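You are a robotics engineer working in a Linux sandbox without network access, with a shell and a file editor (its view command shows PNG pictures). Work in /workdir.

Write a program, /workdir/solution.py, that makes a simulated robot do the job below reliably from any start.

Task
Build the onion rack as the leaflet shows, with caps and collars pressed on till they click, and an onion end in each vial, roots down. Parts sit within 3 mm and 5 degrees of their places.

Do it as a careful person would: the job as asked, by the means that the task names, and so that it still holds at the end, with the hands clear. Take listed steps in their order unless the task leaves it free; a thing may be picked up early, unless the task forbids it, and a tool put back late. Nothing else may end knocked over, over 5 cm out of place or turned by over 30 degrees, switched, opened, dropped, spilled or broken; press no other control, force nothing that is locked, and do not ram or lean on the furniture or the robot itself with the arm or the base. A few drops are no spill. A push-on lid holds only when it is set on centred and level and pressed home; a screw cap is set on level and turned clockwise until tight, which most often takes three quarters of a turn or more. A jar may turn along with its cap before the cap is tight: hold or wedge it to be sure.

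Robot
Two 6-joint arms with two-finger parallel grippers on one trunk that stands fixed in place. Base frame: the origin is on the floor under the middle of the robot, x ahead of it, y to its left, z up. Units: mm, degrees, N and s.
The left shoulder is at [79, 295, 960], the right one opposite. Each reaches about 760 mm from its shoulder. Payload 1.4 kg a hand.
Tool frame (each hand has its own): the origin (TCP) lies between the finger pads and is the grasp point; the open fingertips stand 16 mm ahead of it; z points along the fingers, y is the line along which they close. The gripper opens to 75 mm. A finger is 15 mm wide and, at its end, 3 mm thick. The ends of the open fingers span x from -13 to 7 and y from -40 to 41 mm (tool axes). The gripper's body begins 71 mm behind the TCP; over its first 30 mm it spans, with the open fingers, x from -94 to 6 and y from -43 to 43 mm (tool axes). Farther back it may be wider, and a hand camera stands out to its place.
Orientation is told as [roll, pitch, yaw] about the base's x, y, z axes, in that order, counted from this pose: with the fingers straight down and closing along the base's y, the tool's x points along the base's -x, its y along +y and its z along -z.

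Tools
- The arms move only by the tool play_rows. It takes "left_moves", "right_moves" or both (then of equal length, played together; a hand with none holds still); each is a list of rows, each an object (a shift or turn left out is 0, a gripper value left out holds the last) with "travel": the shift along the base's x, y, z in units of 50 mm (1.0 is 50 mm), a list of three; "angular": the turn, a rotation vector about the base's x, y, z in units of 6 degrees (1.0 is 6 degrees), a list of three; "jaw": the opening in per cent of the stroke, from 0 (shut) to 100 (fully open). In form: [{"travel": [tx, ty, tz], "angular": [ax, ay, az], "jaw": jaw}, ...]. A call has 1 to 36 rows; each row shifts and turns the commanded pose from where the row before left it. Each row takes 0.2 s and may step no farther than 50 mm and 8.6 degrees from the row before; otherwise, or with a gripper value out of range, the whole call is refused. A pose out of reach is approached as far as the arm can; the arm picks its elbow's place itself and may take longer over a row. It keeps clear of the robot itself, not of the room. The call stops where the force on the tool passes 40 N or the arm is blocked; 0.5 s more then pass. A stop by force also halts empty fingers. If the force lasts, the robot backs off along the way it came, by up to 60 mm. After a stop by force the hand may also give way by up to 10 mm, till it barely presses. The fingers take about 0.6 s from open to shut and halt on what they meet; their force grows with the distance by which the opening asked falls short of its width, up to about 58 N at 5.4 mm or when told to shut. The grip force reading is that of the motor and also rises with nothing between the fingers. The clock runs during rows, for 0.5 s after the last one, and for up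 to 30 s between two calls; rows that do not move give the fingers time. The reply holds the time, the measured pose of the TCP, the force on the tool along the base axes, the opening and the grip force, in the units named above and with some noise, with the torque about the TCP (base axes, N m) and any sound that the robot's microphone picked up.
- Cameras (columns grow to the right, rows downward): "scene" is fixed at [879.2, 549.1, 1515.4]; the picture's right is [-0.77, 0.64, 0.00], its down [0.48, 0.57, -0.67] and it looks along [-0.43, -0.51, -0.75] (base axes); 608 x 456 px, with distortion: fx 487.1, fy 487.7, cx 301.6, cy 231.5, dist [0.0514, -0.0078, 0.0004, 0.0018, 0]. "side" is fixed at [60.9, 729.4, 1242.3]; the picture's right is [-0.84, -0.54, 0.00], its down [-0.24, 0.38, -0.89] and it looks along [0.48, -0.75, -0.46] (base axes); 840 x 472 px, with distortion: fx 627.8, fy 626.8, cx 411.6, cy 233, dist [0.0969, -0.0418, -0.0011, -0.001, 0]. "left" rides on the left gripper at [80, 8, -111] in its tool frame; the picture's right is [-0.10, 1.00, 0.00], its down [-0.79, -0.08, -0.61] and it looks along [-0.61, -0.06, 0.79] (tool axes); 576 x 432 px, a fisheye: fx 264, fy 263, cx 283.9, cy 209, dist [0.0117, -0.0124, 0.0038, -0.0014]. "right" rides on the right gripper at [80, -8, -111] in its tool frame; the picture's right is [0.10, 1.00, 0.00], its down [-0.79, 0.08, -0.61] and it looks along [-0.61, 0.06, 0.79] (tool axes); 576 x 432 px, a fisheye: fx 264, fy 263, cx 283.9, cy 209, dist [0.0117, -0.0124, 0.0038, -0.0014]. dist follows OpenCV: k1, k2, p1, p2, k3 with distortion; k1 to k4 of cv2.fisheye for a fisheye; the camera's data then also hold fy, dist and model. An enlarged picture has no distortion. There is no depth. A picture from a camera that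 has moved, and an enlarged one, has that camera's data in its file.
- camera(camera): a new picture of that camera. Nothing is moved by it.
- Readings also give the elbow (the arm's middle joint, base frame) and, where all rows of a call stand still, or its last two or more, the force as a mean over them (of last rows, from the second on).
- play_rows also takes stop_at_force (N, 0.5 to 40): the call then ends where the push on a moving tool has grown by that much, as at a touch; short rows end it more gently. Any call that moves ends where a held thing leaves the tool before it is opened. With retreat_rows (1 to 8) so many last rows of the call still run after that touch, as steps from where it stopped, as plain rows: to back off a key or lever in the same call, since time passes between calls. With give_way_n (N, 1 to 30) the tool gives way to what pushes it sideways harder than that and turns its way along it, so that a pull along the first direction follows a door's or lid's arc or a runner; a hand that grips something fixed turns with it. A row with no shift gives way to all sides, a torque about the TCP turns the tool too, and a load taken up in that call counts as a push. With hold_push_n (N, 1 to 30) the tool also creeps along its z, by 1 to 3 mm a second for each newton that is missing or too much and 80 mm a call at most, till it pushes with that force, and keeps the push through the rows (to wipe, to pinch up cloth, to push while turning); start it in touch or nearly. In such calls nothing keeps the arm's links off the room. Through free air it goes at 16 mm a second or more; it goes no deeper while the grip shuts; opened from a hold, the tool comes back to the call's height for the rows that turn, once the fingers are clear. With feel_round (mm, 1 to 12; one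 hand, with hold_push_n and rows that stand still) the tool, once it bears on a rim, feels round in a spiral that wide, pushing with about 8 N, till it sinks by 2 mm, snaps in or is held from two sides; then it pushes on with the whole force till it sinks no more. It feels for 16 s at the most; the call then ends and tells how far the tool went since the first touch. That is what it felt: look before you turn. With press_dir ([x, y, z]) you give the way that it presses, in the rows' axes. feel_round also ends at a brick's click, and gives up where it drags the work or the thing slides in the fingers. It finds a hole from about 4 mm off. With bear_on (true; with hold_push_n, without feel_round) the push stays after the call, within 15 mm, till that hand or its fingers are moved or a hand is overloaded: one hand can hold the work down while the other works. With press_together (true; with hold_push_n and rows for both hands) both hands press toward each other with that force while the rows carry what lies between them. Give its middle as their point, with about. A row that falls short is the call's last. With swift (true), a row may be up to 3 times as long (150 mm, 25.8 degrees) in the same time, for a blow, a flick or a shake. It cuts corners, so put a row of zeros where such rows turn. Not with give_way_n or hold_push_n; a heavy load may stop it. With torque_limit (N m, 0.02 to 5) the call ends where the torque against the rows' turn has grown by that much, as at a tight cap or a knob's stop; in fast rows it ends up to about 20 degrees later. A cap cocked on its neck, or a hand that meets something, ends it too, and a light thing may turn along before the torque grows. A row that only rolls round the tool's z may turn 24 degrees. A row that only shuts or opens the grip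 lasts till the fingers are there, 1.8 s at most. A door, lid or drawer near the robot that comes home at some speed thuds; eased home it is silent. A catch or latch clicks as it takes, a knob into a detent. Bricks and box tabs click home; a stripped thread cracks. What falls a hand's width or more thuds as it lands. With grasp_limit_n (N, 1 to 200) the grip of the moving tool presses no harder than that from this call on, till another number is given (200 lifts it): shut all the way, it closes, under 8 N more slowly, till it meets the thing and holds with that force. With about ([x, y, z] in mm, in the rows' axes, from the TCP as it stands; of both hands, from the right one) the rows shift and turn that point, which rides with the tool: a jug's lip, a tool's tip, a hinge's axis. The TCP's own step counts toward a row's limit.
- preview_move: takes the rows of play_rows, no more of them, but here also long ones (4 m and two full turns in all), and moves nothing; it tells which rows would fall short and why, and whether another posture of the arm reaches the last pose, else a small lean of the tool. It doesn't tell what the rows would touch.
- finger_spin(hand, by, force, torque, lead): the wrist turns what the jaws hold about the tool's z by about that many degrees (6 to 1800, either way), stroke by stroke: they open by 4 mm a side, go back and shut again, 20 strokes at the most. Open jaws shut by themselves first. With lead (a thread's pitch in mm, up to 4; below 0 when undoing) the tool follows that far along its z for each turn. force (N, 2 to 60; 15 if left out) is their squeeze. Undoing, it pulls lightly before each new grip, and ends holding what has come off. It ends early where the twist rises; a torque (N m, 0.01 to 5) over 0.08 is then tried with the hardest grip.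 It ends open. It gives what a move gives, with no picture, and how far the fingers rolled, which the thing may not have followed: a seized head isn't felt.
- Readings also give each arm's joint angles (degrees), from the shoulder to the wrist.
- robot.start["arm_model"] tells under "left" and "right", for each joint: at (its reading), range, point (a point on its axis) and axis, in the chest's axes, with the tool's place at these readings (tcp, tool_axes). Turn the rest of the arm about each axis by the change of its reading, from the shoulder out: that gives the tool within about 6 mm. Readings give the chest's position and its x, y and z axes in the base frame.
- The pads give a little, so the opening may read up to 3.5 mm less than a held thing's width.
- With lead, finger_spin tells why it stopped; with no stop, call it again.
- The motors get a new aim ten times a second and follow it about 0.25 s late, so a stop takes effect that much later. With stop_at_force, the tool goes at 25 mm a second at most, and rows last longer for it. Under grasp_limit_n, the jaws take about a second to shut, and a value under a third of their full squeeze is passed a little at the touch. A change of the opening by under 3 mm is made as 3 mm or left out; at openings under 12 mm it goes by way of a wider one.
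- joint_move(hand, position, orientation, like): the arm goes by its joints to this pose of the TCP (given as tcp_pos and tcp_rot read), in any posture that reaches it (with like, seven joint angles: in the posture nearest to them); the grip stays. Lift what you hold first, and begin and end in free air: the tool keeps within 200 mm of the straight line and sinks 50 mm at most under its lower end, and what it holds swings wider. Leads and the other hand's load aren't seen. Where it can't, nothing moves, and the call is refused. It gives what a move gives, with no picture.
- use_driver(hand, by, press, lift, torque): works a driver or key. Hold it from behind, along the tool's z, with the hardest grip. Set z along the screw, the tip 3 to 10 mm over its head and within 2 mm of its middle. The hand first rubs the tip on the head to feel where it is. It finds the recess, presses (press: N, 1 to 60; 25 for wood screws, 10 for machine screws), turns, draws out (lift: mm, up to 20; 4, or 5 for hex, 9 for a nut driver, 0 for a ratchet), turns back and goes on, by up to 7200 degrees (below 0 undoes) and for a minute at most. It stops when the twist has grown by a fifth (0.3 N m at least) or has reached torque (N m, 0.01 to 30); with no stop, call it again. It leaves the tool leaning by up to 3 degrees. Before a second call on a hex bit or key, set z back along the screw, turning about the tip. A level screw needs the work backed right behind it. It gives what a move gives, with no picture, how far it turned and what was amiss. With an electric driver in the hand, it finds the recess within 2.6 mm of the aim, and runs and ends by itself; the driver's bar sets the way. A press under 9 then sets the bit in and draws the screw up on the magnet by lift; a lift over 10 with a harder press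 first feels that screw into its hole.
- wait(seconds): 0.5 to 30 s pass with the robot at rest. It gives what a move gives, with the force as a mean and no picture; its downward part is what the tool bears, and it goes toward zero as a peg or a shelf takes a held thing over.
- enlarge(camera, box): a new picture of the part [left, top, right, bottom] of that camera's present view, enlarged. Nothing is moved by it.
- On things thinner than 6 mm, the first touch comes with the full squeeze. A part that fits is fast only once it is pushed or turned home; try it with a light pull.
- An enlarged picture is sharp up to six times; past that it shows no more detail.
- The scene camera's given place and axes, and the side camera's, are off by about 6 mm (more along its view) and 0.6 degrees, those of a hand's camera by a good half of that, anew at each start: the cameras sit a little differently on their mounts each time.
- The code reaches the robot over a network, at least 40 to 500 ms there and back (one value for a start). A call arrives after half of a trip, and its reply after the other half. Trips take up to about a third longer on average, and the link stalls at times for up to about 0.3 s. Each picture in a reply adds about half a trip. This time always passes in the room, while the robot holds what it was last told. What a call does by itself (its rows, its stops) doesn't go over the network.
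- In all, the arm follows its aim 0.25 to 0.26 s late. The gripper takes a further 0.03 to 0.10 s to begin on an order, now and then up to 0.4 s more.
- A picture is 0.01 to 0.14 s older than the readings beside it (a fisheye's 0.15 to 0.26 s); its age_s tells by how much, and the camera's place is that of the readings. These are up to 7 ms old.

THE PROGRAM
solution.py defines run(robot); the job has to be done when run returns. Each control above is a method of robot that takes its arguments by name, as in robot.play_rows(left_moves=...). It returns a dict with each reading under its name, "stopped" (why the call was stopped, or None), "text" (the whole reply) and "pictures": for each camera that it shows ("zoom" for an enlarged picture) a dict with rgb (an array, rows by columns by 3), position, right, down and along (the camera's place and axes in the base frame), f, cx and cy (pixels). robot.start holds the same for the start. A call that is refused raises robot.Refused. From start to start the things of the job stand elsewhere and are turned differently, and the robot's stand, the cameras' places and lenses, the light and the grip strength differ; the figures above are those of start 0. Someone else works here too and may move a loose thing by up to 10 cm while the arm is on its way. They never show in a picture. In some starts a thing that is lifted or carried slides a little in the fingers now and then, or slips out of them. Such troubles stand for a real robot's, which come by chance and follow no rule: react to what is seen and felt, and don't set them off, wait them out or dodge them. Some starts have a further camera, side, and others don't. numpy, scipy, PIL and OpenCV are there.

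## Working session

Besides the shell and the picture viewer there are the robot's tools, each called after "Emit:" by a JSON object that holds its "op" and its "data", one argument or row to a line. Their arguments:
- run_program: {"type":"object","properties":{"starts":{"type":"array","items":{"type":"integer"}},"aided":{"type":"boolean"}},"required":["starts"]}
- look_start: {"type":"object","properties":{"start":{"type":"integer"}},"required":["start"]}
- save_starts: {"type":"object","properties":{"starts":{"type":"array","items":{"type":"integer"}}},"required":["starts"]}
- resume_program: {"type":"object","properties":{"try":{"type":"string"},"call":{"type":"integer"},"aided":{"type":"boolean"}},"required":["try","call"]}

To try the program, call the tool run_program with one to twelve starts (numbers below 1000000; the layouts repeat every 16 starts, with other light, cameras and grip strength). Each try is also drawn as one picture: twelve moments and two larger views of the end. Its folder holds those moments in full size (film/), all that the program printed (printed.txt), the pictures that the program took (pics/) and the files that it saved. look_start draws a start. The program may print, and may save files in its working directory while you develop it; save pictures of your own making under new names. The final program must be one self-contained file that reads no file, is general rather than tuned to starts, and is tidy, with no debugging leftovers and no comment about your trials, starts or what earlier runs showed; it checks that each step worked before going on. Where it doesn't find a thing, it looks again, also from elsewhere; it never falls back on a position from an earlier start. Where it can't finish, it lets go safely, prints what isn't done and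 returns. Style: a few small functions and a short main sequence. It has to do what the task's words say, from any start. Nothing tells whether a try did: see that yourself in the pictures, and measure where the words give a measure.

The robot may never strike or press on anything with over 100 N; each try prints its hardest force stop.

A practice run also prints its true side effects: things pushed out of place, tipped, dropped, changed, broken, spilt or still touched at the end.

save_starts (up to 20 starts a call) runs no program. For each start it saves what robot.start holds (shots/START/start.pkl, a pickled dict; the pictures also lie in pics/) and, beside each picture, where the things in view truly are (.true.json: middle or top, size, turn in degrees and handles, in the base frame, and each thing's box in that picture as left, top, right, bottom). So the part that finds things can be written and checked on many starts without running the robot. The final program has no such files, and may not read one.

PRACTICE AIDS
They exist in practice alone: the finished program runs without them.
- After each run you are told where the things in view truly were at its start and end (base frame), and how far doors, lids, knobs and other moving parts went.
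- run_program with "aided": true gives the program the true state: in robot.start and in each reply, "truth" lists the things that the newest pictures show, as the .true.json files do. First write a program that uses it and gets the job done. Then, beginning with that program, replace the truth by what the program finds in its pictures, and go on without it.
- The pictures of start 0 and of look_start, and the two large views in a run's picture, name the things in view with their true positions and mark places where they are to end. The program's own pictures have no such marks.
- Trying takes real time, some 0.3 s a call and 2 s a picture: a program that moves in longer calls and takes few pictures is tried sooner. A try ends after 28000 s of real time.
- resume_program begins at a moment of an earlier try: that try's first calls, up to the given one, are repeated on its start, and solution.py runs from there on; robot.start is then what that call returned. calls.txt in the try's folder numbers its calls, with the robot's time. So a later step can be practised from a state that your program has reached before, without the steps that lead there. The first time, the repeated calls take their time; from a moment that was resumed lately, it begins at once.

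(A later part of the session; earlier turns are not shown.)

View /tmp/m1.png

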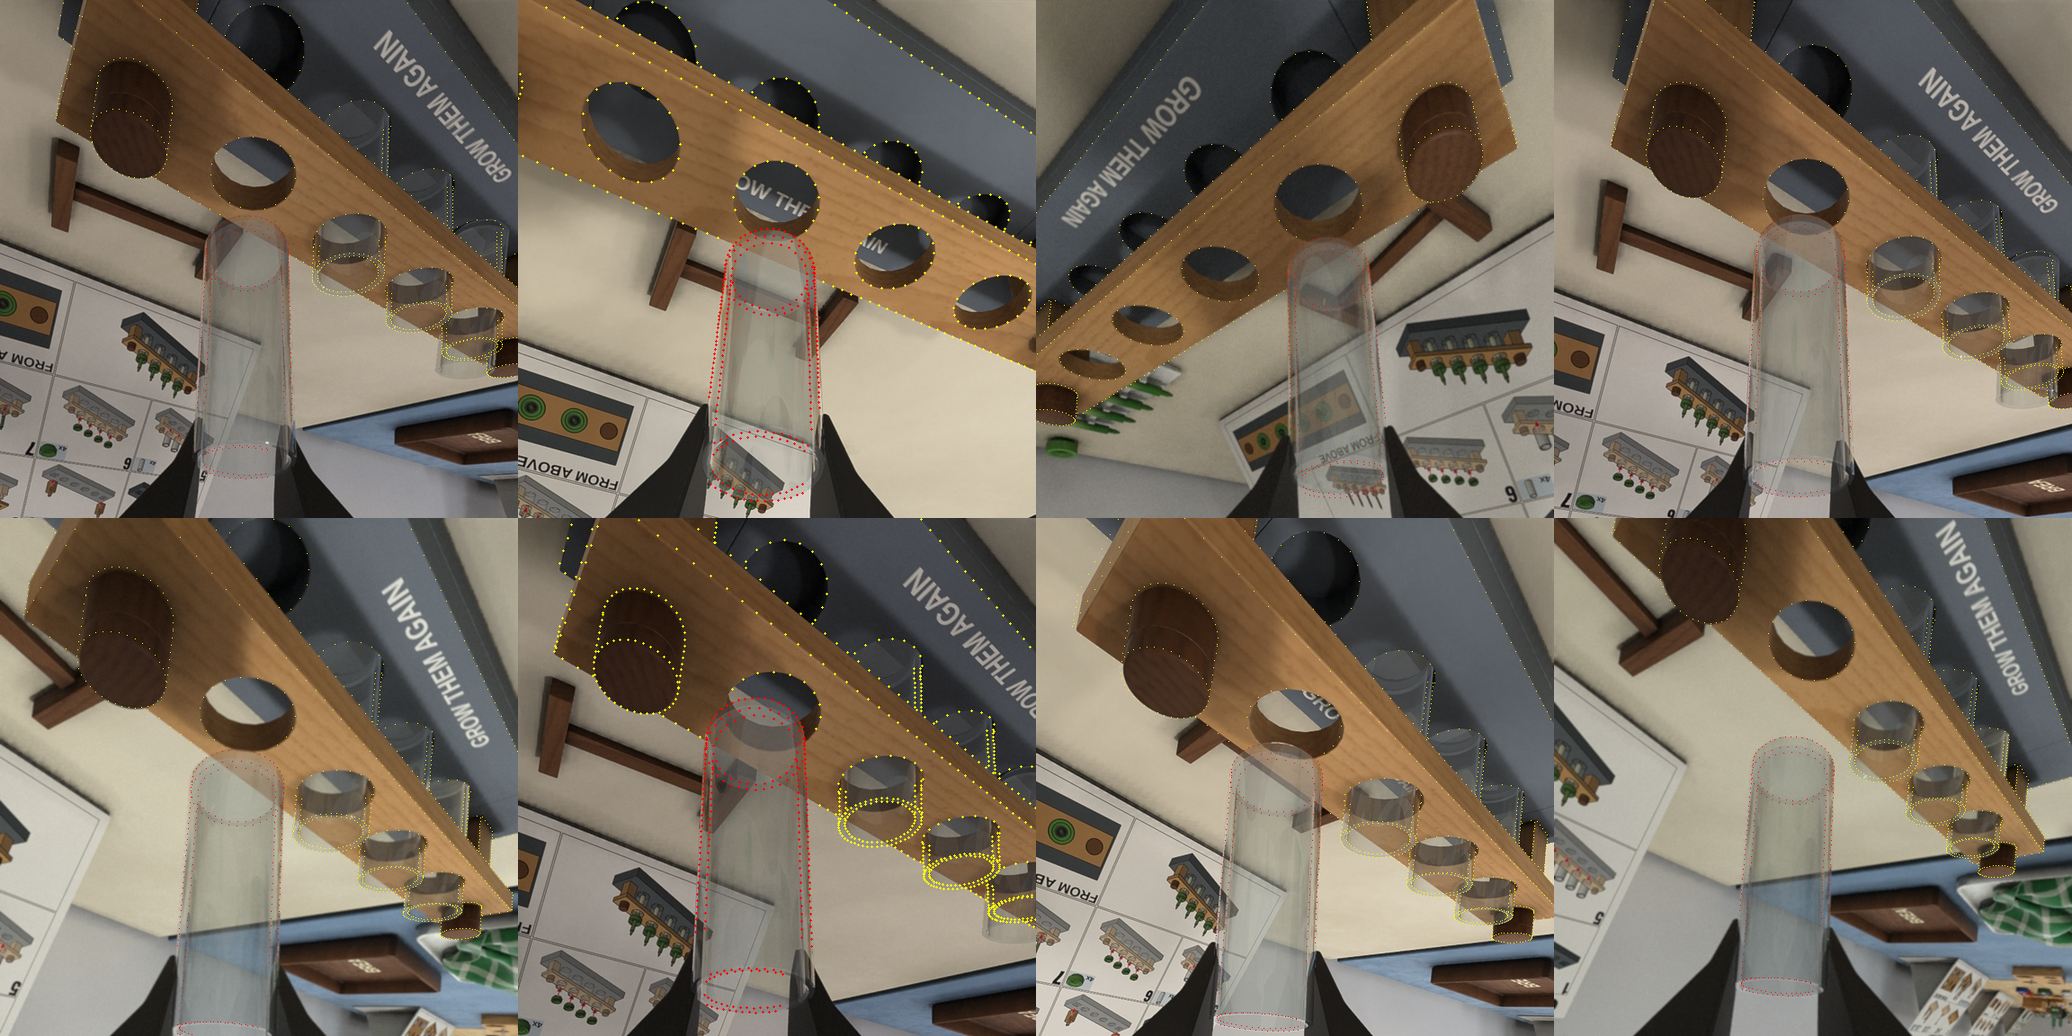

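```bash
cd /workdir && ls && wc -l src/* && cat build.sh && cat src/1_geometry* src/2_parts*
```

```text
__pycache__
build.sh
cases
dev
lib_truth.py
mont.py
old
pics
runs
shots
solution.py
src
start0
   95 src/1_geometry.py
  153 src/2_parts.py
  187 src/3_vision.py
  217 src/4_arm.py
  153 src/5_plan.py
  196 src/6_find.py
  137 src/7_survey.py
  194 src/8_handle.py
   80 src/9_job.py
 1412 total
#!/bin/bash
# usage: build.sh [extra dev files...]  -> solution.py ; dev/lib.py holds the sources alone
cd /workdir; cat src/*.py > dev/lib.py; cat dev/lib.py "$@" > solution.py; python3 -m py_compile solution.py
"""Builds the green onion rack: posts, rail, caps, vials, collars and onions, in the leaflet's order.

Poses are 4 x 4 matrices in mm, angles are in degrees. Each arm first calibrates itself on the slate base, and
every part is then found, gripped, lined up and checked by fitting its outline to the hand cameras' pictures.
"""
from collections import namedtuple
from functools import lru_cache
from itertools import product

import cv2
import numpy as np
from scipy import ndimage
from scipy.optimize import least_squares
from scipy.spatial.transform import Rotation

X, Y, Z = np.eye(3)
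inv = np.linalg.inv
norm = np.linalg.norm


class Trouble(Exception):
    """A step did not work out."""


# ---------------------------------------------------------------- geometry

def shift(*v):
    v = np.asarray(v[0] if len(v) == 1 else v, float)
    pose = np.tile(np.eye(4), v.shape[:-1] + (1, 1))
    pose[..., :3, 3] = v
    return pose


def turn(axis, angle):
    angle = np.radians(angle)
    i, j = {'x': (1, 2), 'y': (2, 0), 'z': (0, 1)}[axis]
    pose = np.tile(np.eye(4), np.shape(angle) + (1, 1))
    pose[..., i, i] = pose[..., j, j] = np.cos(angle)
    pose[..., j, i], pose[..., i, j] = np.sin(angle), -np.sin(angle)
    return pose


def frame(axes, origin):
    pose = shift(origin)
    pose[:3, :3] = Rotation.from_matrix(axes).as_matrix()
    return pose


def twist(v):
    """The pose for three shifts and a rotation vector."""
    pose = shift(v[:3])
    pose[:3, :3] = cv2.Rodrigues(np.radians(v[3:]))[0]
    return pose


def gap_between(a, b):
    """The shift and the rotation vector, both in base axes, that lead from pose a to pose b."""
    spin = Rotation.from_matrix(b[:3, :3] @ a[:3, :3].T).as_rotvec(degrees=True)
    return np.r_[b[:3, 3] - a[:3, 3], spin]


def displaced(pose, v):
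    """The pose shifted, and turned about its own origin, by v in base axes."""
    return shift(pose[:3, 3]) @ twist(v) @ shift(-pose[:3, 3]) @ pose


def carry(pose, points):
    return np.asarray(points, float) @ np.swapaxes(pose[..., :3, :3], -1, -2) + pose[..., None, :3, 3]


def raised(pose, height):
    return shift(0, 0, height) @ pose


def yaw_of(pose):
    return np.degrees(np.arctan2(pose[1, 0], pose[0, 0]))


def tilt_of(pose):
    return np.degrees(np.arccos(np.clip(pose[2, 2], -1, 1)))


def wrap(angle, period=360):
    return (angle + period / 2) % period - period / 2


def grid(xs, ys, step, z):
    x, y = np.meshgrid(np.arange(*xs, step), np.arange(*ys, step), indexing='ij')
    return np.dstack([x, y, np.full(x.shape, z)])


def tool_pose(point, heading, pitch):
    """The tool at a point with its pads upright, its fingers leaning by pitch from straight down toward heading."""
    return shift(point) @ turn('z', heading) @ turn('y', 180 - np.asarray(pitch))


# ---------------------------------------------------------------- the parts

TABLE = 740.0
SOCKETS, WELLS = (-132, 132), (-84, -28, 28, 84)
# A part is a stack of boxes and cylinders, each (half length, half width, radius, bottom, top), from its foot up.
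SHAPES = {
    'base': [(155, 45, 0, 0, 28)],
    'rail': [(152, 25, 0, 0, 12)],
    'post': [(12.8, 12.8, 0, 0.2, 57.8), (0, 0, 6, 58, 77), (0, 0, 4, 77, 80)],
    'cap': [(0, 0, 12, 0, 17.8)],
    'vial': [(0, 0, 16, 0, 88)],
    'collar': [(0, 0, 12.3, 0, 7), (0, 0, 17, 7, 19)],
    'onion': [(0, 0, 4.4, 0, 120), (0, 0, 0.1, 120, 135)],
    'leaflet': [(1, 212, 0, 0, 300)],
}
# Openings in a part's top, each (place along x, half side, radius).
HOLES = {
    'base': [(x, 13.5, 0) for x in SOCKETS] + [(x, 0, 16.7) for x in WELLS],
    'rail': [(x, 0, 6.6) for x in SOCKETS] + [(x, 0, 16.7) for x in WELLS],
    'collar': [(0, 0, 12)],
}
# An onion's outline from its roots up, and the rings that show in a vial's glass, as (radius, height).
ONION = [(5.2, 0.3), (5, 4), (3.2, 8.9), (5.7, 12.3), (6.4, 20.4), (5.5, 40), (5.1, 70), (4.75, 122.6), (2.6, 124.3),
         (2.45, 129), (0.7, 135)]
VIAL = [(16, 4.2), (13.5, 4.2), (16, 88), (13.5, 87.5)]
# In the leaflet's order: each kind's places along the base and its foot's height there. Then, counted from there, the
# heights at which the foot meets its hole or peg, has entered, may be let go, and is meant to be let go.
Seat = namedtuple('Seat', 'places height mouth entered free drop')
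SEATS = {
    'post': Seat(SOCKETS, 14, 14, 7, 5, 0),
    'rail': Seat((0,), 72, 22, 17, 17, 0),
    'cap': Seat(SOCKETS, 84, 10, 6, 0, 0),
    'vial': Seat(WELLS, 14, 70, 62, 9, 0),
    'collar': Seat(WELLS, 95, 7, 4, 0, 0),
    'onion': Seat(WELLS, 18, 96, 84, 45, 27),
}


class Thing:
    """A part or an obstacle at a pose."""

    def __init__(self, kind, pose, solids=None):
        self.kind, self.pose, self.solids = kind, pose, solids or SHAPES[kind]
        self.height = self.solids[-1][4]

    @property
    def middle(self):
        return carry(self.pose, [[0, 0, self.height / 2]])[0]

    @property
    def skin(self):
        """Points all round the thing."""
        points = [outline(hx, hy, radius, z, 14)[0] for hx, hy, radius, low, high in self.solids
                  for z in np.linspace(low, high, 2 + int((high - low) / 30))]
        return carry(self.pose, np.vstack(points))

    def moved(self, motion):
        return Thing(self.kind, motion @ self.pose, self.solids)

    def distance(self, points):
        """How far points lie outside the thing."""
        p = carry(inv(self.pose), points)
        best = np.inf
        for hx, hy, radius, low, high in self.solids:
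            dx, dy = np.abs(p[..., 0]) - hx, np.abs(p[..., 1]) - hy
            side = np.hypot(np.maximum(dx, 0), np.maximum(dy, 0)) + np.minimum(np.maximum(dx, dy), 0) - radius
            end = np.maximum(low - p[..., 2], p[..., 2] - high)
            outside = np.hypot(np.maximum(side, 0), np.maximum(end, 0))
            best = np.minimum(best, outside + np.minimum(np.maximum(side, end), 0))
        return best

    def hides(self, eye, points, margin):
        """Which points the thing, grown by the margin, hides from the eye."""
        start = carry(inv(self.pose), [eye])[0]
        ray = carry(inv(self.pose), points) - start + 1e-9
        hidden = np.zeros(len(points), bool)
        for hx, hy, radius, low, high in self.solids:
            a = (np.array([-hx - radius, -hy - radius, low]) - margin - start) / ray
            b = (np.array([hx + radius, hy + radius, high]) + margin - start) / ray
            enter, leave = np.minimum(a, b).max(1), np.maximum(a, b).min(1)
            if radius:
                length = (ray[:, :2] ** 2).sum(1)
                nearest = -ray[:, :2] @ start[:2] / length
                chord = nearest ** 2 - (start[:2] @ start[:2] - (radius + margin) ** 2) / length
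                half = np.sqrt(np.maximum(chord, 0))
                enter, leave = np.maximum(enter, nearest - half), np.minimum(leave, nearest + half)
            hidden |= (enter < leave) & (enter < 1) & (leave > 0)
        return hidden

    def edges(self, eye):
        """Points on the edges that the thing shows to the eye, and the edges' directions there."""
        ex, ey, _ = carry(inv(self.pose), [eye])[0] + 1e-9
        points, directions = joined(self.lines(ex, ey))
        shown = ~self.hides(eye, carry(self.pose, points), -0.15)
        lines = [(points[shown], directions[shown])]
        if self.kind == 'vial':
            lines += [outline(0, 0, radius, z, 3 if z < 10 else 2) for radius, z in VIAL]
            lines += [segment((*side, 8), (*side, 86), 2.5) for side in flanks(13.5, ex, ey)]
        points, directions = joined(lines)
        return carry(self.pose, points), directions @ self.pose[:3, :3].T

    def lines(self, ex, ey):
        """The thing's edges and its outline from one side, in its own axes."""
        if self.kind == 'onion':
            return [outline(0, 0, 4.7, 0, 2)] + [segment((*a * side, low), (*b * side, high), 3)
                    for side in flanks(1, ex, ey) for (a, low), (b, high) in zip(ONION, ONION[1:])]
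        step = 5.0 if self.kind in ('base', 'rail') else 2.0
        lines = [outline(half, half, radius, self.height, step, x) for x, half, radius in HOLES.get(self.kind, [])]
        for hx, hy, radius, low, high in self.solids:
            if self.kind != 'vial':
                lines.append(outline(hx, hy, radius, high, step))
            if self.kind != 'base':
                corners = flanks(radius, ex, ey) if radius else [(hx, hy), (-hx, hy), (-hx, -hy), (hx, -hy)]
                lines += [segment((*corner, low), (*corner, high), 2.0) for corner in corners]
                lines.append(outline(hx, hy, radius, low, step))
        return lines


def joined(pieces):
    return [np.vstack(column) for column in zip(*pieces)]


def flanks(radius, ex, ey):
    """The two points of a circle that make its outline, seen from a point in its plane."""
    angles = np.arctan2(ey, ex) + np.array([-1, 1]) * np.arccos(min(1, radius / np.hypot(ex, ey)))
    return radius * np.c_[np.cos(angles), np.sin(angles)]


def resting(kind, yaw):
    """A part's pose where it rests over the origin."""
    return turn('z', yaw) @ (shift(-80, 0, 5.5) @ turn('y', 90) if kind == 'onion' else np.eye(4))


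def level(pose):
    """The pose stood upright on the table."""
    return shift(*pose[:2, 3], TABLE) @ turn('z', yaw_of(pose))


def segment(a, b, step):
    a, b = np.array(a, float), np.array(b, float)
    count = max(3, int(norm(b - a) / step))
    return a + np.outer((np.arange(count) + 0.5) / count, b - a), np.tile((b - a) / norm(b - a), (count, 1))


def outline(hx, hy, radius, z, step, x=0):
    """Points and directions round a level circle or rectangle."""
    if radius:
        a = np.linspace(0, 2 * np.pi, max(12, int(2 * np.pi * radius / step)), endpoint=False)
        return np.c_[x + radius * np.cos(a), radius * np.sin(a), z + 0 * a], np.c_[-np.sin(a), np.cos(a), 0 * a]
    corners = [(x + hx, hy, z), (x - hx, hy, z), (x - hx, -hy, z), (x + hx, -hy, z)]
    return joined(segment(corners[i - 1], corners[i], step) for i in range(4))
```

```bash
cd /workdir && cat src/3_vision* src/4_arm*
```

```text
# ---------------------------------------------------------------- pictures

def sample(image, pixels, outside=None):
    """The image's values at pixel positions of any shape."""
    flat = pixels.reshape(-1, 2).astype(np.float32)
    grid = np.vstack([flat, np.zeros((-len(flat) % 1024, 2), np.float32)]).reshape(-1, 1024, 2)
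    border = cv2.BORDER_REPLICATE if outside is None else cv2.BORDER_CONSTANT
    values = cv2.remap(image, grid, None, cv2.INTER_LINEAR, borderMode=border, borderValue=outside or 0)
    return values.reshape(-1, *image.shape[2:])[:len(flat)].reshape(*pixels.shape[:-1], *image.shape[2:])


def paint(image, pixels, value, margin):
    """Fills the convex hull of pixel positions, and a margin round it."""
    hull = cv2.convexHull(np.clip(pixels, -3000, 3000).astype(np.int32))
    cv2.fillConvexPoly(image, hull, value)
    cv2.polylines(image, [hull], True, value, margin)


def contrast(slopes, pixels, across):
    """By how much a picture changes more across expected edges than along them."""
    du, dv = (sample(slope, pixels) for slope in slopes)
    cu, cv = across[..., :1], across[..., 1:]
    return norm(du * cu + dv * cv, axis=-1) - norm(dv * cu - du * cv, axis=-1)


class View:
    """A hand camera's picture, wide or enlarged, with the camera's pose and a map of what the hand hides."""

    def __init__(self, picture):
        self.rgb = picture['rgb']
        self.focal = np.array([picture['f'], picture.get('fy', picture['f'])])
        self.centre = np.array([picture['cx'], picture['cy']])
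        self.fisheye = picture['dist'] if picture.get('model') == 'fisheye' else None
        self.pose = frame(np.array([picture['right'], picture['down'], picture['along']]).T, picture['position'])
        self.tone = cv2.GaussianBlur(np.sqrt(self.rgb.astype(np.float32) + 4), (0, 0), 0.8)
        self.blind = np.zeros(self.rgb.shape[:2], np.float32)
        if self.fisheye is not None:
            rows, columns = np.indices(self.blind.shape)
            self.blind[np.hypot(columns - self.centre[0], rows - self.centre[1]) > 1.06 * self.focal[0]] = 1

    @property
    def eye(self):
        return self.pose[:3, 3]

    def project(self, points):
        p = (np.asarray(points, float) - self.eye) @ self.pose[:3, :3]
        if self.fisheye is None:
            return p[..., :2] / np.maximum(p[..., 2:], 1) * self.focal + self.centre
        radius = np.hypot(p[..., 0], p[..., 1]) + 1e-9
        angle = np.minimum(np.arctan2(radius, p[..., 2]), 1.5)
        bent = angle * np.polyval([*self.fisheye[3::-1], 1], angle ** 2)
        return p[..., :2] * (bent / radius)[..., None] * self.focal + self.centre

    def cover(self, points):
        """Marks the convex hull of the points as hidden."""
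        paint(self.blind, self.project(points), 1, 2 + int(self.focal[0] / 100))

    def shows(self, pixels):
        return sample(self.blind, pixels, outside=1) < 0.01

    def edge_pixels(self, points, directions):
        """Where edge points fall in the picture, and the unit vectors across the edges there."""
        pixels = self.project(points)
        along = self.project(points + 0.1 * directions) - pixels
        return pixels, along[:, ::-1] * [-1, 1] / (norm(along, axis=1, keepdims=True) + 1e-9)

    def slopes(self, blur):
        tone = cv2.GaussianBlur(self.tone, (0, 0), blur)
        return cv2.Sobel(tone, -1, 1, 0) * (blur / 4), cv2.Sobel(tone, -1, 0, 1) * (blur / 4)

    def edges_across(self, pixels, across, strong, reach):
        """The few clearest edges of the picture across each expected edge: how far across they lie, and how clear
        they are, from 0 to 1."""
        steps = np.arange(-reach - 1.5, reach + 1.51, 0.5)
        lines = pixels[:, None] + steps[:, None] * across[:, None]
        along = across[:, None, ::-1] * [-1, 1] * max(0.7, self.focal[0] / 600)
        profile = sum(sample(self.tone, lines + k * along) for k in range(-2, 3)) / 5
        slope = norm(profile[:, 2:] - profile[:, :-2], axis=2) / strong
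        a, b, c = slope[:, :-2], slope[:, 1:-1], slope[:, 2:]
        offset = steps[2:-2] + 0.5 * np.clip(0.5 * (a - c) / (a - 2 * b + c - 1e-9), -1, 1)
        peaks = b * (b >= c) * (b > a)
        best = np.argsort(-peaks, axis=1)[:, :6]
        return np.take_along_axis(offset, best, 1), np.minimum(np.take_along_axis(peaks, best, 1), 1)


def visible_edges(view, things, others):
    """The things' edge points that neither they, the others nor the hand hide, and the contrast to expect."""
    found = []
    for thing in things:
        points, directions = thing.edges(view.eye)
        shown = view.shows(view.project(points))
        for other in (*things, *others):
            if other is not thing and shown.any():
                shown &= ~other.hides(view.eye, points, -0.15 if other in things else 1.5)
        found.append((points[shown], directions[shown], np.full((shown.sum(), 1), FAINT if thing.kind == 'vial' else 0.4)))
    return joined(found)


FAINT = 0.15


def slide_edges(view, pixels, across, strong, reach):
    """Slides the expected edges over the picture. Gives the slide at which most of them meet an edge, and its merit."""
    stride = max(1.5, reach / 12)
    steps = stride * np.arange(-np.ceil(reach / stride), np.ceil(reach / stride) + 1)
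    slides = np.stack(np.meshgrid(steps, steps), -1).reshape(-1, 2)
    at = pixels + slides[:, None]
    merit = np.clip(contrast(view.slopes(max(1, 0.6 * stride)), at, across) / strong[:, 0] / 2, -1, 1) * view.shows(at)
    merit = merit.mean(1) * (1 - 0.1 * (norm(slides, axis=1) / (reach + stride)) ** 2)
    return slides[merit.argmax()], merit.max()


def settle(x, rates, offsets, clear, widths, tries):
    """Moves parameters that are expected to be 0 +- 1 till the expected edges lie on edges of the picture, from several
    starts and with ever narrower tolerance. Gives the best outcome, its merit, and the share of confirmed edges."""
    count, tight = len(rates), widths[-1]
    scatter = np.linalg.cholesky(inv(np.eye(6) + rates.T @ rates / (count * (1.5 * widths[0]) ** 2)))
    steps = np.random.default_rng(0).normal(size=(tries, 6)) @ scatter.T * (np.arange(tries) > 0)[:, None]
    for width in np.repeat(widths, 2):
        misses = offsets - (steps @ rates.T)[..., None]
        pulls = clear * np.exp(-0.5 * (misses / width) ** 2)
        weights = pulls / (pulls.sum(2, keepdims=True) + 0.15) * NEFF / count / (0.7 * width) ** 2
        stiffness = (weights.sum(2)[:, None] * rates.T) @ rates + np.eye(6)
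        steps = np.linalg.solve(stiffness, ((weights * offsets).sum(2) @ rates - x)[..., None])[..., 0]
    misses = offsets - (steps @ rates.T)[..., None]
    shares = (clear / (1 + (misses / (1.4 * tight)) ** 4)).max(2).mean(1)
    merits = shares - np.minimum((x + steps) ** 2, 16).sum(1) / PRIOR
    best = merits.argmax()
    return x + steps[best], merits[best], shares[best]


NEFF, PRIOR, TURN = 40, 150, 0.05


def align(view, things, pivot, spread, reach, others=(), turns=(0,)):
    """Fits things, as one body, to a picture.

    They may shift and turn about the pivot pose's axes by about spread (three mm, three degrees); they are looked
    for within reach mm and at the given turns about the pivot's z. Returns the motion that puts them right and
    the share of their edges that the picture then confirms.
    """
    scale = view.focal[0] / np.mean([norm(thing.middle - view.eye) for thing in things])
    tight, loose = np.hypot(0.45, 0.17 * scale), max(1.5, scale, reach * scale / 12)

    def motion(x, angle):
        return pivot @ twist(x * spread) @ turn('z', angle) @ inv(pivot)

    def expect(x, angle):
        move = motion(x, angle)
        points, directions, strong = visible_edges(view, [thing.moved(move) for thing in things], others)
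        if len(points) < 20:
            raise Trouble('out of sight')
        pixels, across = view.edge_pixels(points, directions)
        rates = [view.project(carry(motion(x + 0.01 * e, angle) @ inv(move), points)) - pixels for e in np.eye(6)]
        return pixels, across, strong, np.stack(rates, 2) / 0.01

    def start(angle):
        pixels, across, strong, rates = expect(np.zeros(6), angle)
        slide, merit = slide_edges(view, pixels, across, strong, reach * scale)
        rates, wanted = rates.reshape(-1, 6), np.tile(slide, len(pixels))
        stiffness = rates.T @ rates + len(pixels) * (0.5 * loose) ** 2 * np.eye(6)
        return merit + (angle == 0), angle, np.linalg.solve(stiffness, rates.T @ wanted)

    def finish(angle, x):
        for width, tries in (loose, 40), (np.sqrt(loose * tight), 10), (tight, 1):
            pixels, across, strong, rates = expect(x, angle)
            found = view.edges_across(pixels, across, strong, 5 * width)
            x, merit, share = settle(x, np.einsum('ni,nik->nk', across, rates), *found, np.geomspace(width, tight, 4), tries)
        return merit - TURN * (angle != 0), float(share), motion(x, angle)

    try:
        fits = [finish(angle, x) for _, angle, x in sorted(map(start, turns), key=lambda first: -first[0])[:4]]
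    except Trouble:
        return np.eye(4), 0.0
    _, share, move = max(fits, key=lambda fit: fit[0])
    return move, share


def refit(view, things, others, pivot, spread, reach, turns=(0,), least=0.0):
    """Corrects the poses of things, as one body, if a picture confirms at least a share of their edges. Returns
    the share that it confirms."""
    move, share = align(view, things, pivot, spread, reach, others, turns)
    if share >= least:
        for thing in things:
            thing.pose = move @ thing.pose
    return share

# ---------------------------------------------------------------- the arms

UPPER, FORE, WRIST = 264.0, np.array([245.0, 0, 60]), 74.0
TOOL = turn('y', 90) @ shift(44, 0, 166.3)
LIMITS = np.array([[-100, -45, 0, -88, -88, -118], [100, 100, 150, 88, 88, 118]])
# How far each motor trails its command, and each link its motor.
FRICTION = np.array([0.18, 0.62, 0.33, 0.25, 0.34, 0.36])
PLAY = np.array([0.13, 0, 0, 0, 0.07, 0.07])
STIFFNESS = np.array([80.0, 80, 80, 10, 10, 10])
FULL_GAP = 75.0
FINGERTIP = np.array([6.0, 1.5, 16.0])
# A finger's corners as (x, distance from its pad, z) in tool axes.
FINGER = np.array([(x, y, z) for x, thick, z in [(6.5, 2.5, 16), (-6.5, 2.5, 16), (7, 6, -10), (-29, 6, -10),
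                                                 (7, 23, -52), (-60, 16, -38), (7, 23, -62), (-98, 23, -50)]
                   for y in (0, thick)])


def hand_pieces(gap):
    """The corners of the two fingers and of the gripper's body in tool axes."""
    fingers = [(FINGER + [0, gap / 2, 0]) * [1, side, 1] for side in (-1, 1)]
    half = max(45, gap / 2 + 25)
    return fingers + [np.array([(x, y, z) for x in (8, -98) for y in np.linspace(-half, half, 7) for z in (-58, -88)])]


def forward(q):
    """The tool's pose, seen from the shoulder's foot, for the joint angles."""
    a, b, c, d, e, f = np.moveaxis(q, -1, 0)
    return (turn('z', a) @ shift(20, 0, 0) @ turn('y', b) @ shift(0, 0, UPPER) @ turn('y', c - 90) @ shift(FORE)
            @ turn('y', d) @ shift(WRIST, 0, 0) @ turn('z', e) @ turn('x', f) @ TOOL)


def inverse(pose):
    """The joint angles for tool poses, or as near as the arm reaches, and how far they are inside its limits."""
    hand = pose @ inv(TOOL)
    a = np.degrees(np.arctan2(hand[..., 1, 3], hand[..., 0, 3]))
    hand = turn('z', -a) @ hand
    pitch = np.arctan2(-hand[..., 2, 0], hand[..., 0, 0])
    e, f = np.degrees([np.arcsin(np.clip(hand[..., 1, 0], -1, 1)), np.arctan2(-hand[..., 1, 2], hand[..., 1, 1])])
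    out, up = hand[..., 0, 3] - 20 - WRIST * np.cos(pitch), hand[..., 2, 3] + WRIST * np.sin(pitch)
    fore = norm(FORE)
    beyond = np.maximum(np.hypot(out, up) - (UPPER + fore - 1.5), 0)
    span = np.hypot(out, up) - beyond
    bend = np.degrees(np.arccos(np.clip((span ** 2 - UPPER ** 2 - fore ** 2) / (2 * UPPER * fore), -1, 1)))
    lean = np.arccos(np.clip((UPPER ** 2 + span ** 2 - fore ** 2) / (2 * UPPER * span), -1, 1))
    b, c = np.degrees(np.arctan2(out, up) - lean), bend + np.degrees(np.arctan2(FORE[2], FORE[0]))
    d = np.degrees(pitch) - (b + c - 90)
    q = np.stack([a, b, c, d, e, f], -1)
    return q, np.minimum(bend - 5 - beyond, np.minimum(q - LIMITS[0], LIMITS[1] - q).min(-1))


class Arm:
    """One arm with its gripper and camera. Its poses are true ones: the readings, corrected by the calibration."""

    def __init__(self, robot, side):
        self.robot, self.side, self.sign = robot, side, 1 if side == 'left' else -1
        self.reply, self.jaw, self.load, self.clicks = robot.start, 100.0, None, 0
        joints = np.array(self.reply['arm_model'][side]['point']) + self.reply['chest position']
        self.foot = self.shoulder = shift(*joints[0, :2], joints[1, 2])
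        self.zero, self.flex = np.zeros(6), np.eye(4)
        self.mount = self.given_mount = inv(self.reading) @ View(self.reply['pictures'][side]).pose
        self.q = self.joints(self.reading)
        self.restart()

    @property
    def reading(self):
        roll, pitch, yaw = self.reply[self.side + '_tcp_rot']
        spin = turn('z', yaw) @ turn('y', pitch) @ turn('x', roll) @ turn('y', 180)
        return shift(self.reply[self.side + '_tcp_pos']) @ spin

    @property
    def gap(self):
        return self.reply[self.side + '_finger_gap']

    @property
    def pose(self):
        return self.true(self.q)

    @property
    def held(self):
        """The part in the hand, where it is now."""
        return self.load.moved(self.pose)

    def joints(self, reading):
        return inverse(inv(self.shoulder) @ reading)[0]

    def true(self, q):
        return self.foot @ forward(q + self.zero) @ self.flex

    def solve(self, pose):
        q, slack = inverse(inv(self.foot) @ pose @ inv(self.flex))
        return q - self.zero, slack

    def restart(self):
        """Takes the arm to be commanded to where it stands, as it is after a stop."""
        self.aim, self.target, self.lag, self.way = self.reading, self.q, np.zeros(6), np.zeros(6)

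    def play(self, path, gap=None, **options):
        """Sends the arm through joint angles, a row each, and tells whether it got through without a stop."""
        rows = []
        self.jaw = self.jaw if gap is None else float(np.clip(100 * gap / FULL_GAP, 0, 100))
        for q in path:
            self.way, self.target = np.clip(self.way + (q - self.target) / 0.06, -1, 1), q
            aim = self.shoulder @ forward(q + self.lag + (FRICTION + PLAY) * self.way)
            step, self.aim = gap_between(self.aim, aim), aim
            count = int(max(norm(step[:3]) / 48, norm(step[3:]) / 8.3)) + 1
            step = step / count / [50, 50, 50, 6, 6, 6]
            rows += count * [{'travel': step[:3].tolist(), 'angular': step[3:].tolist(), 'jaw': self.jaw}]
        for first in range(0, len(rows), 36):
            self.reply = self.robot.play_rows(**{self.side + '_moves': rows[first:first + 36]}, **options)
            self.clicks += any(word in str(self.reply.get('heard')) for word in ('snap', 'click'))
            motors = self.joints(self.reading)
            self.q = np.clip(self.q, motors - PLAY, motors + PLAY)
            stopped = self.reply['stopped'] or 'short by' in self.reply['text']
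            if stopped:
                self.restart()
            if self.load and (self.gap < 3 or 'left the tool' in str(self.reply['stopped'])):
                kind, self.load = self.load.kind, None
                raise Trouble(f'a {kind} slipped out of the fingers')
            if stopped:
                return False
        return True

    def route(self, start, end, pace, straight):
        """Joint angles from one pose to another, about pace mm apart, easing in and out."""
        step = gap_between(start, end)
        count = int(max(norm(step[:3]), norm(step[3:]) * 5) / pace * 1.5) + 1
        shares = (1 - np.cos(np.linspace(0, np.pi, count + 1)[1:])) / 2
        if straight:
            return self.solve(np.array([displaced(start, share * step) for share in shares]))[0]
        return np.outer(1 - shares, self.solve(start)[0]) + np.outer(shares, self.solve(end)[0])

    def glide(self, pose, pace=40.0, straight=True, **options):
        path = self.route(self.true(self.target), pose, pace, straight)
        return self.play([*path, path[-1], path[-1]], **options)

    def bear(self, steps, point):
        """Goes through steps, each a pose, the force to push with there through a point of the tool, and its rows."""
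        path = [self.target]
        for pose, force, rows in steps:
            q = self.solve(pose)[0]
            spots = carry(self.true(q + 0.01 * np.vstack([np.zeros(6), np.eye(6)])), [point])[:, 0]
            torque = np.degrees((spots[1:] - spots[0]) / 0.01 @ force) / 1000
            path += list(np.linspace(path[-1], q + np.degrees(torque / STIFFNESS), rows + 1)[1:])
        return self.play([*path[1:], path[-1]])

    def relax(self):
        """Stops pushing, and stays where the arm is."""
        rows = int(np.abs(self.target - self.q).max() / 2) + 2
        self.play(np.linspace(self.target, self.q, rows + 1)[1:])

    def rest(self):
        """Learns by how much the arm, hanging free, is off its target."""
        self.lag, self.target = self.lag + self.target - self.q, self.q

    def descend(self, pose, heights):
        """Comes down over a pose through free air by stages, each of which corrects the error of the one before."""
        for height in heights:
            self.rest()
            self.glide(raised(pose, height), 10)

    def view(self, picture):
        """Makes a view of this hand's picture, with the true camera pose and the hand masked."""
        view = View(picture)
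        view.q = self.joints(view.pose @ inv(self.given_mount)) + self.q - self.joints(self.reading)
        view.pose = self.true(view.q) @ self.mount
        for piece in hand_pieces(self.gap):
            view.cover(carry(view.pose @ inv(self.mount), piece))
        return view

    def look(self, points=None, margin=12):
        """Takes a wide picture, or an enlarged one round the points."""
        if points is None:
            return self.view(self.robot.camera(camera=self.side)['pictures'][self.side])
        wide = View(self.robot.start['pictures'][self.side])
        wide.pose = self.pose @ self.mount
        pixels, size = wide.project(points), np.array(wide.rgb.shape[1::-1])
        half = np.clip(np.ptp(pixels, axis=0).max() / 2 + margin, 50, 170)
        centre = np.clip((pixels.min(0) + pixels.max(0)) / 2, half, size - half)
        box = [int(edge) for edge in (*(centre - half), *(centre + half))]
        return self.view(self.robot.enlarge(camera=self.side, box=box)['pictures']['zoom'])

    def find_fingertips(self):
        """Corrects the camera's place on the hand from where it sees the two open fingertips."""
        tips = np.array([(FINGERTIP + [0, self.gap / 2, 0]) * [1, side, 1] for side in (-1, 1)])
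        view = self.look(carry(self.pose, tips), 25)
        view.pose = self.given_mount
        bright = ndimage.gaussian_filter(view.rgb.max(2).astype(float), 0.8)
        seen = []
        for u, v in view.project(tips).astype(int):
            half = int(0.085 * view.focal[0])
            left, top = max(u - half, 0), max(v - half, 0)
            patch = bright[top:v + half, left:u + half]
            labels, _ = ndimage.label(patch < np.percentile(patch, [3, 60]) @ [0.6, 0.4])
            rows, columns = np.nonzero(labels == np.bincount(labels[-1], labels[-1] > 0).argmax())
            seen.append([left + columns[rows <= rows.min() + 0.004 * view.focal[0]].mean(), top + rows.min() - 0.5])
        fit = least_squares(lambda x: (view.project(tips + x) - seen).ravel(), np.zeros(3))
        if np.abs(fit.fun).max() > 0.007 * view.focal[0] or norm(fit.x) > 16:
            return False
        self.mount = shift(-fit.x) @ self.given_mount
        return True

    def calibrate(self, sightings, base):
        """Fits the joints' zero errors to sightings of the base, each the joint angles and the camera's pose as seen
        from the base. Returns where this arm finds the base, starting from a rough pose."""
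        q, seen = (np.array(column) for column in zip(*sightings))
        spread = np.r_[[1, 1, 1.5, 3, 3, 3], [1.5] * 3, [0.6] * 3, [60, 60, 10, 0.01, 0.01, 15]]

        def misfit(x):
            x = x * spread
            cameras = self.shoulder @ forward(q + x[:6]) @ twist(x[6:12]) @ self.mount
            errors = np.array([gap_between(a, b) for a, b in zip(cameras, displaced(base, x[12:]) @ seen)])
            return np.r_[(errors / [1.5, 1.5, 1.5, 0.3, 0.3, 0.3]).ravel(), x / spread]

        x = least_squares(misfit, np.zeros(18), loss='soft_l1').x * spread
        self.zero, self.flex = x[:6], twist(x[6:12])
        return displaced(base, x[12:])
```

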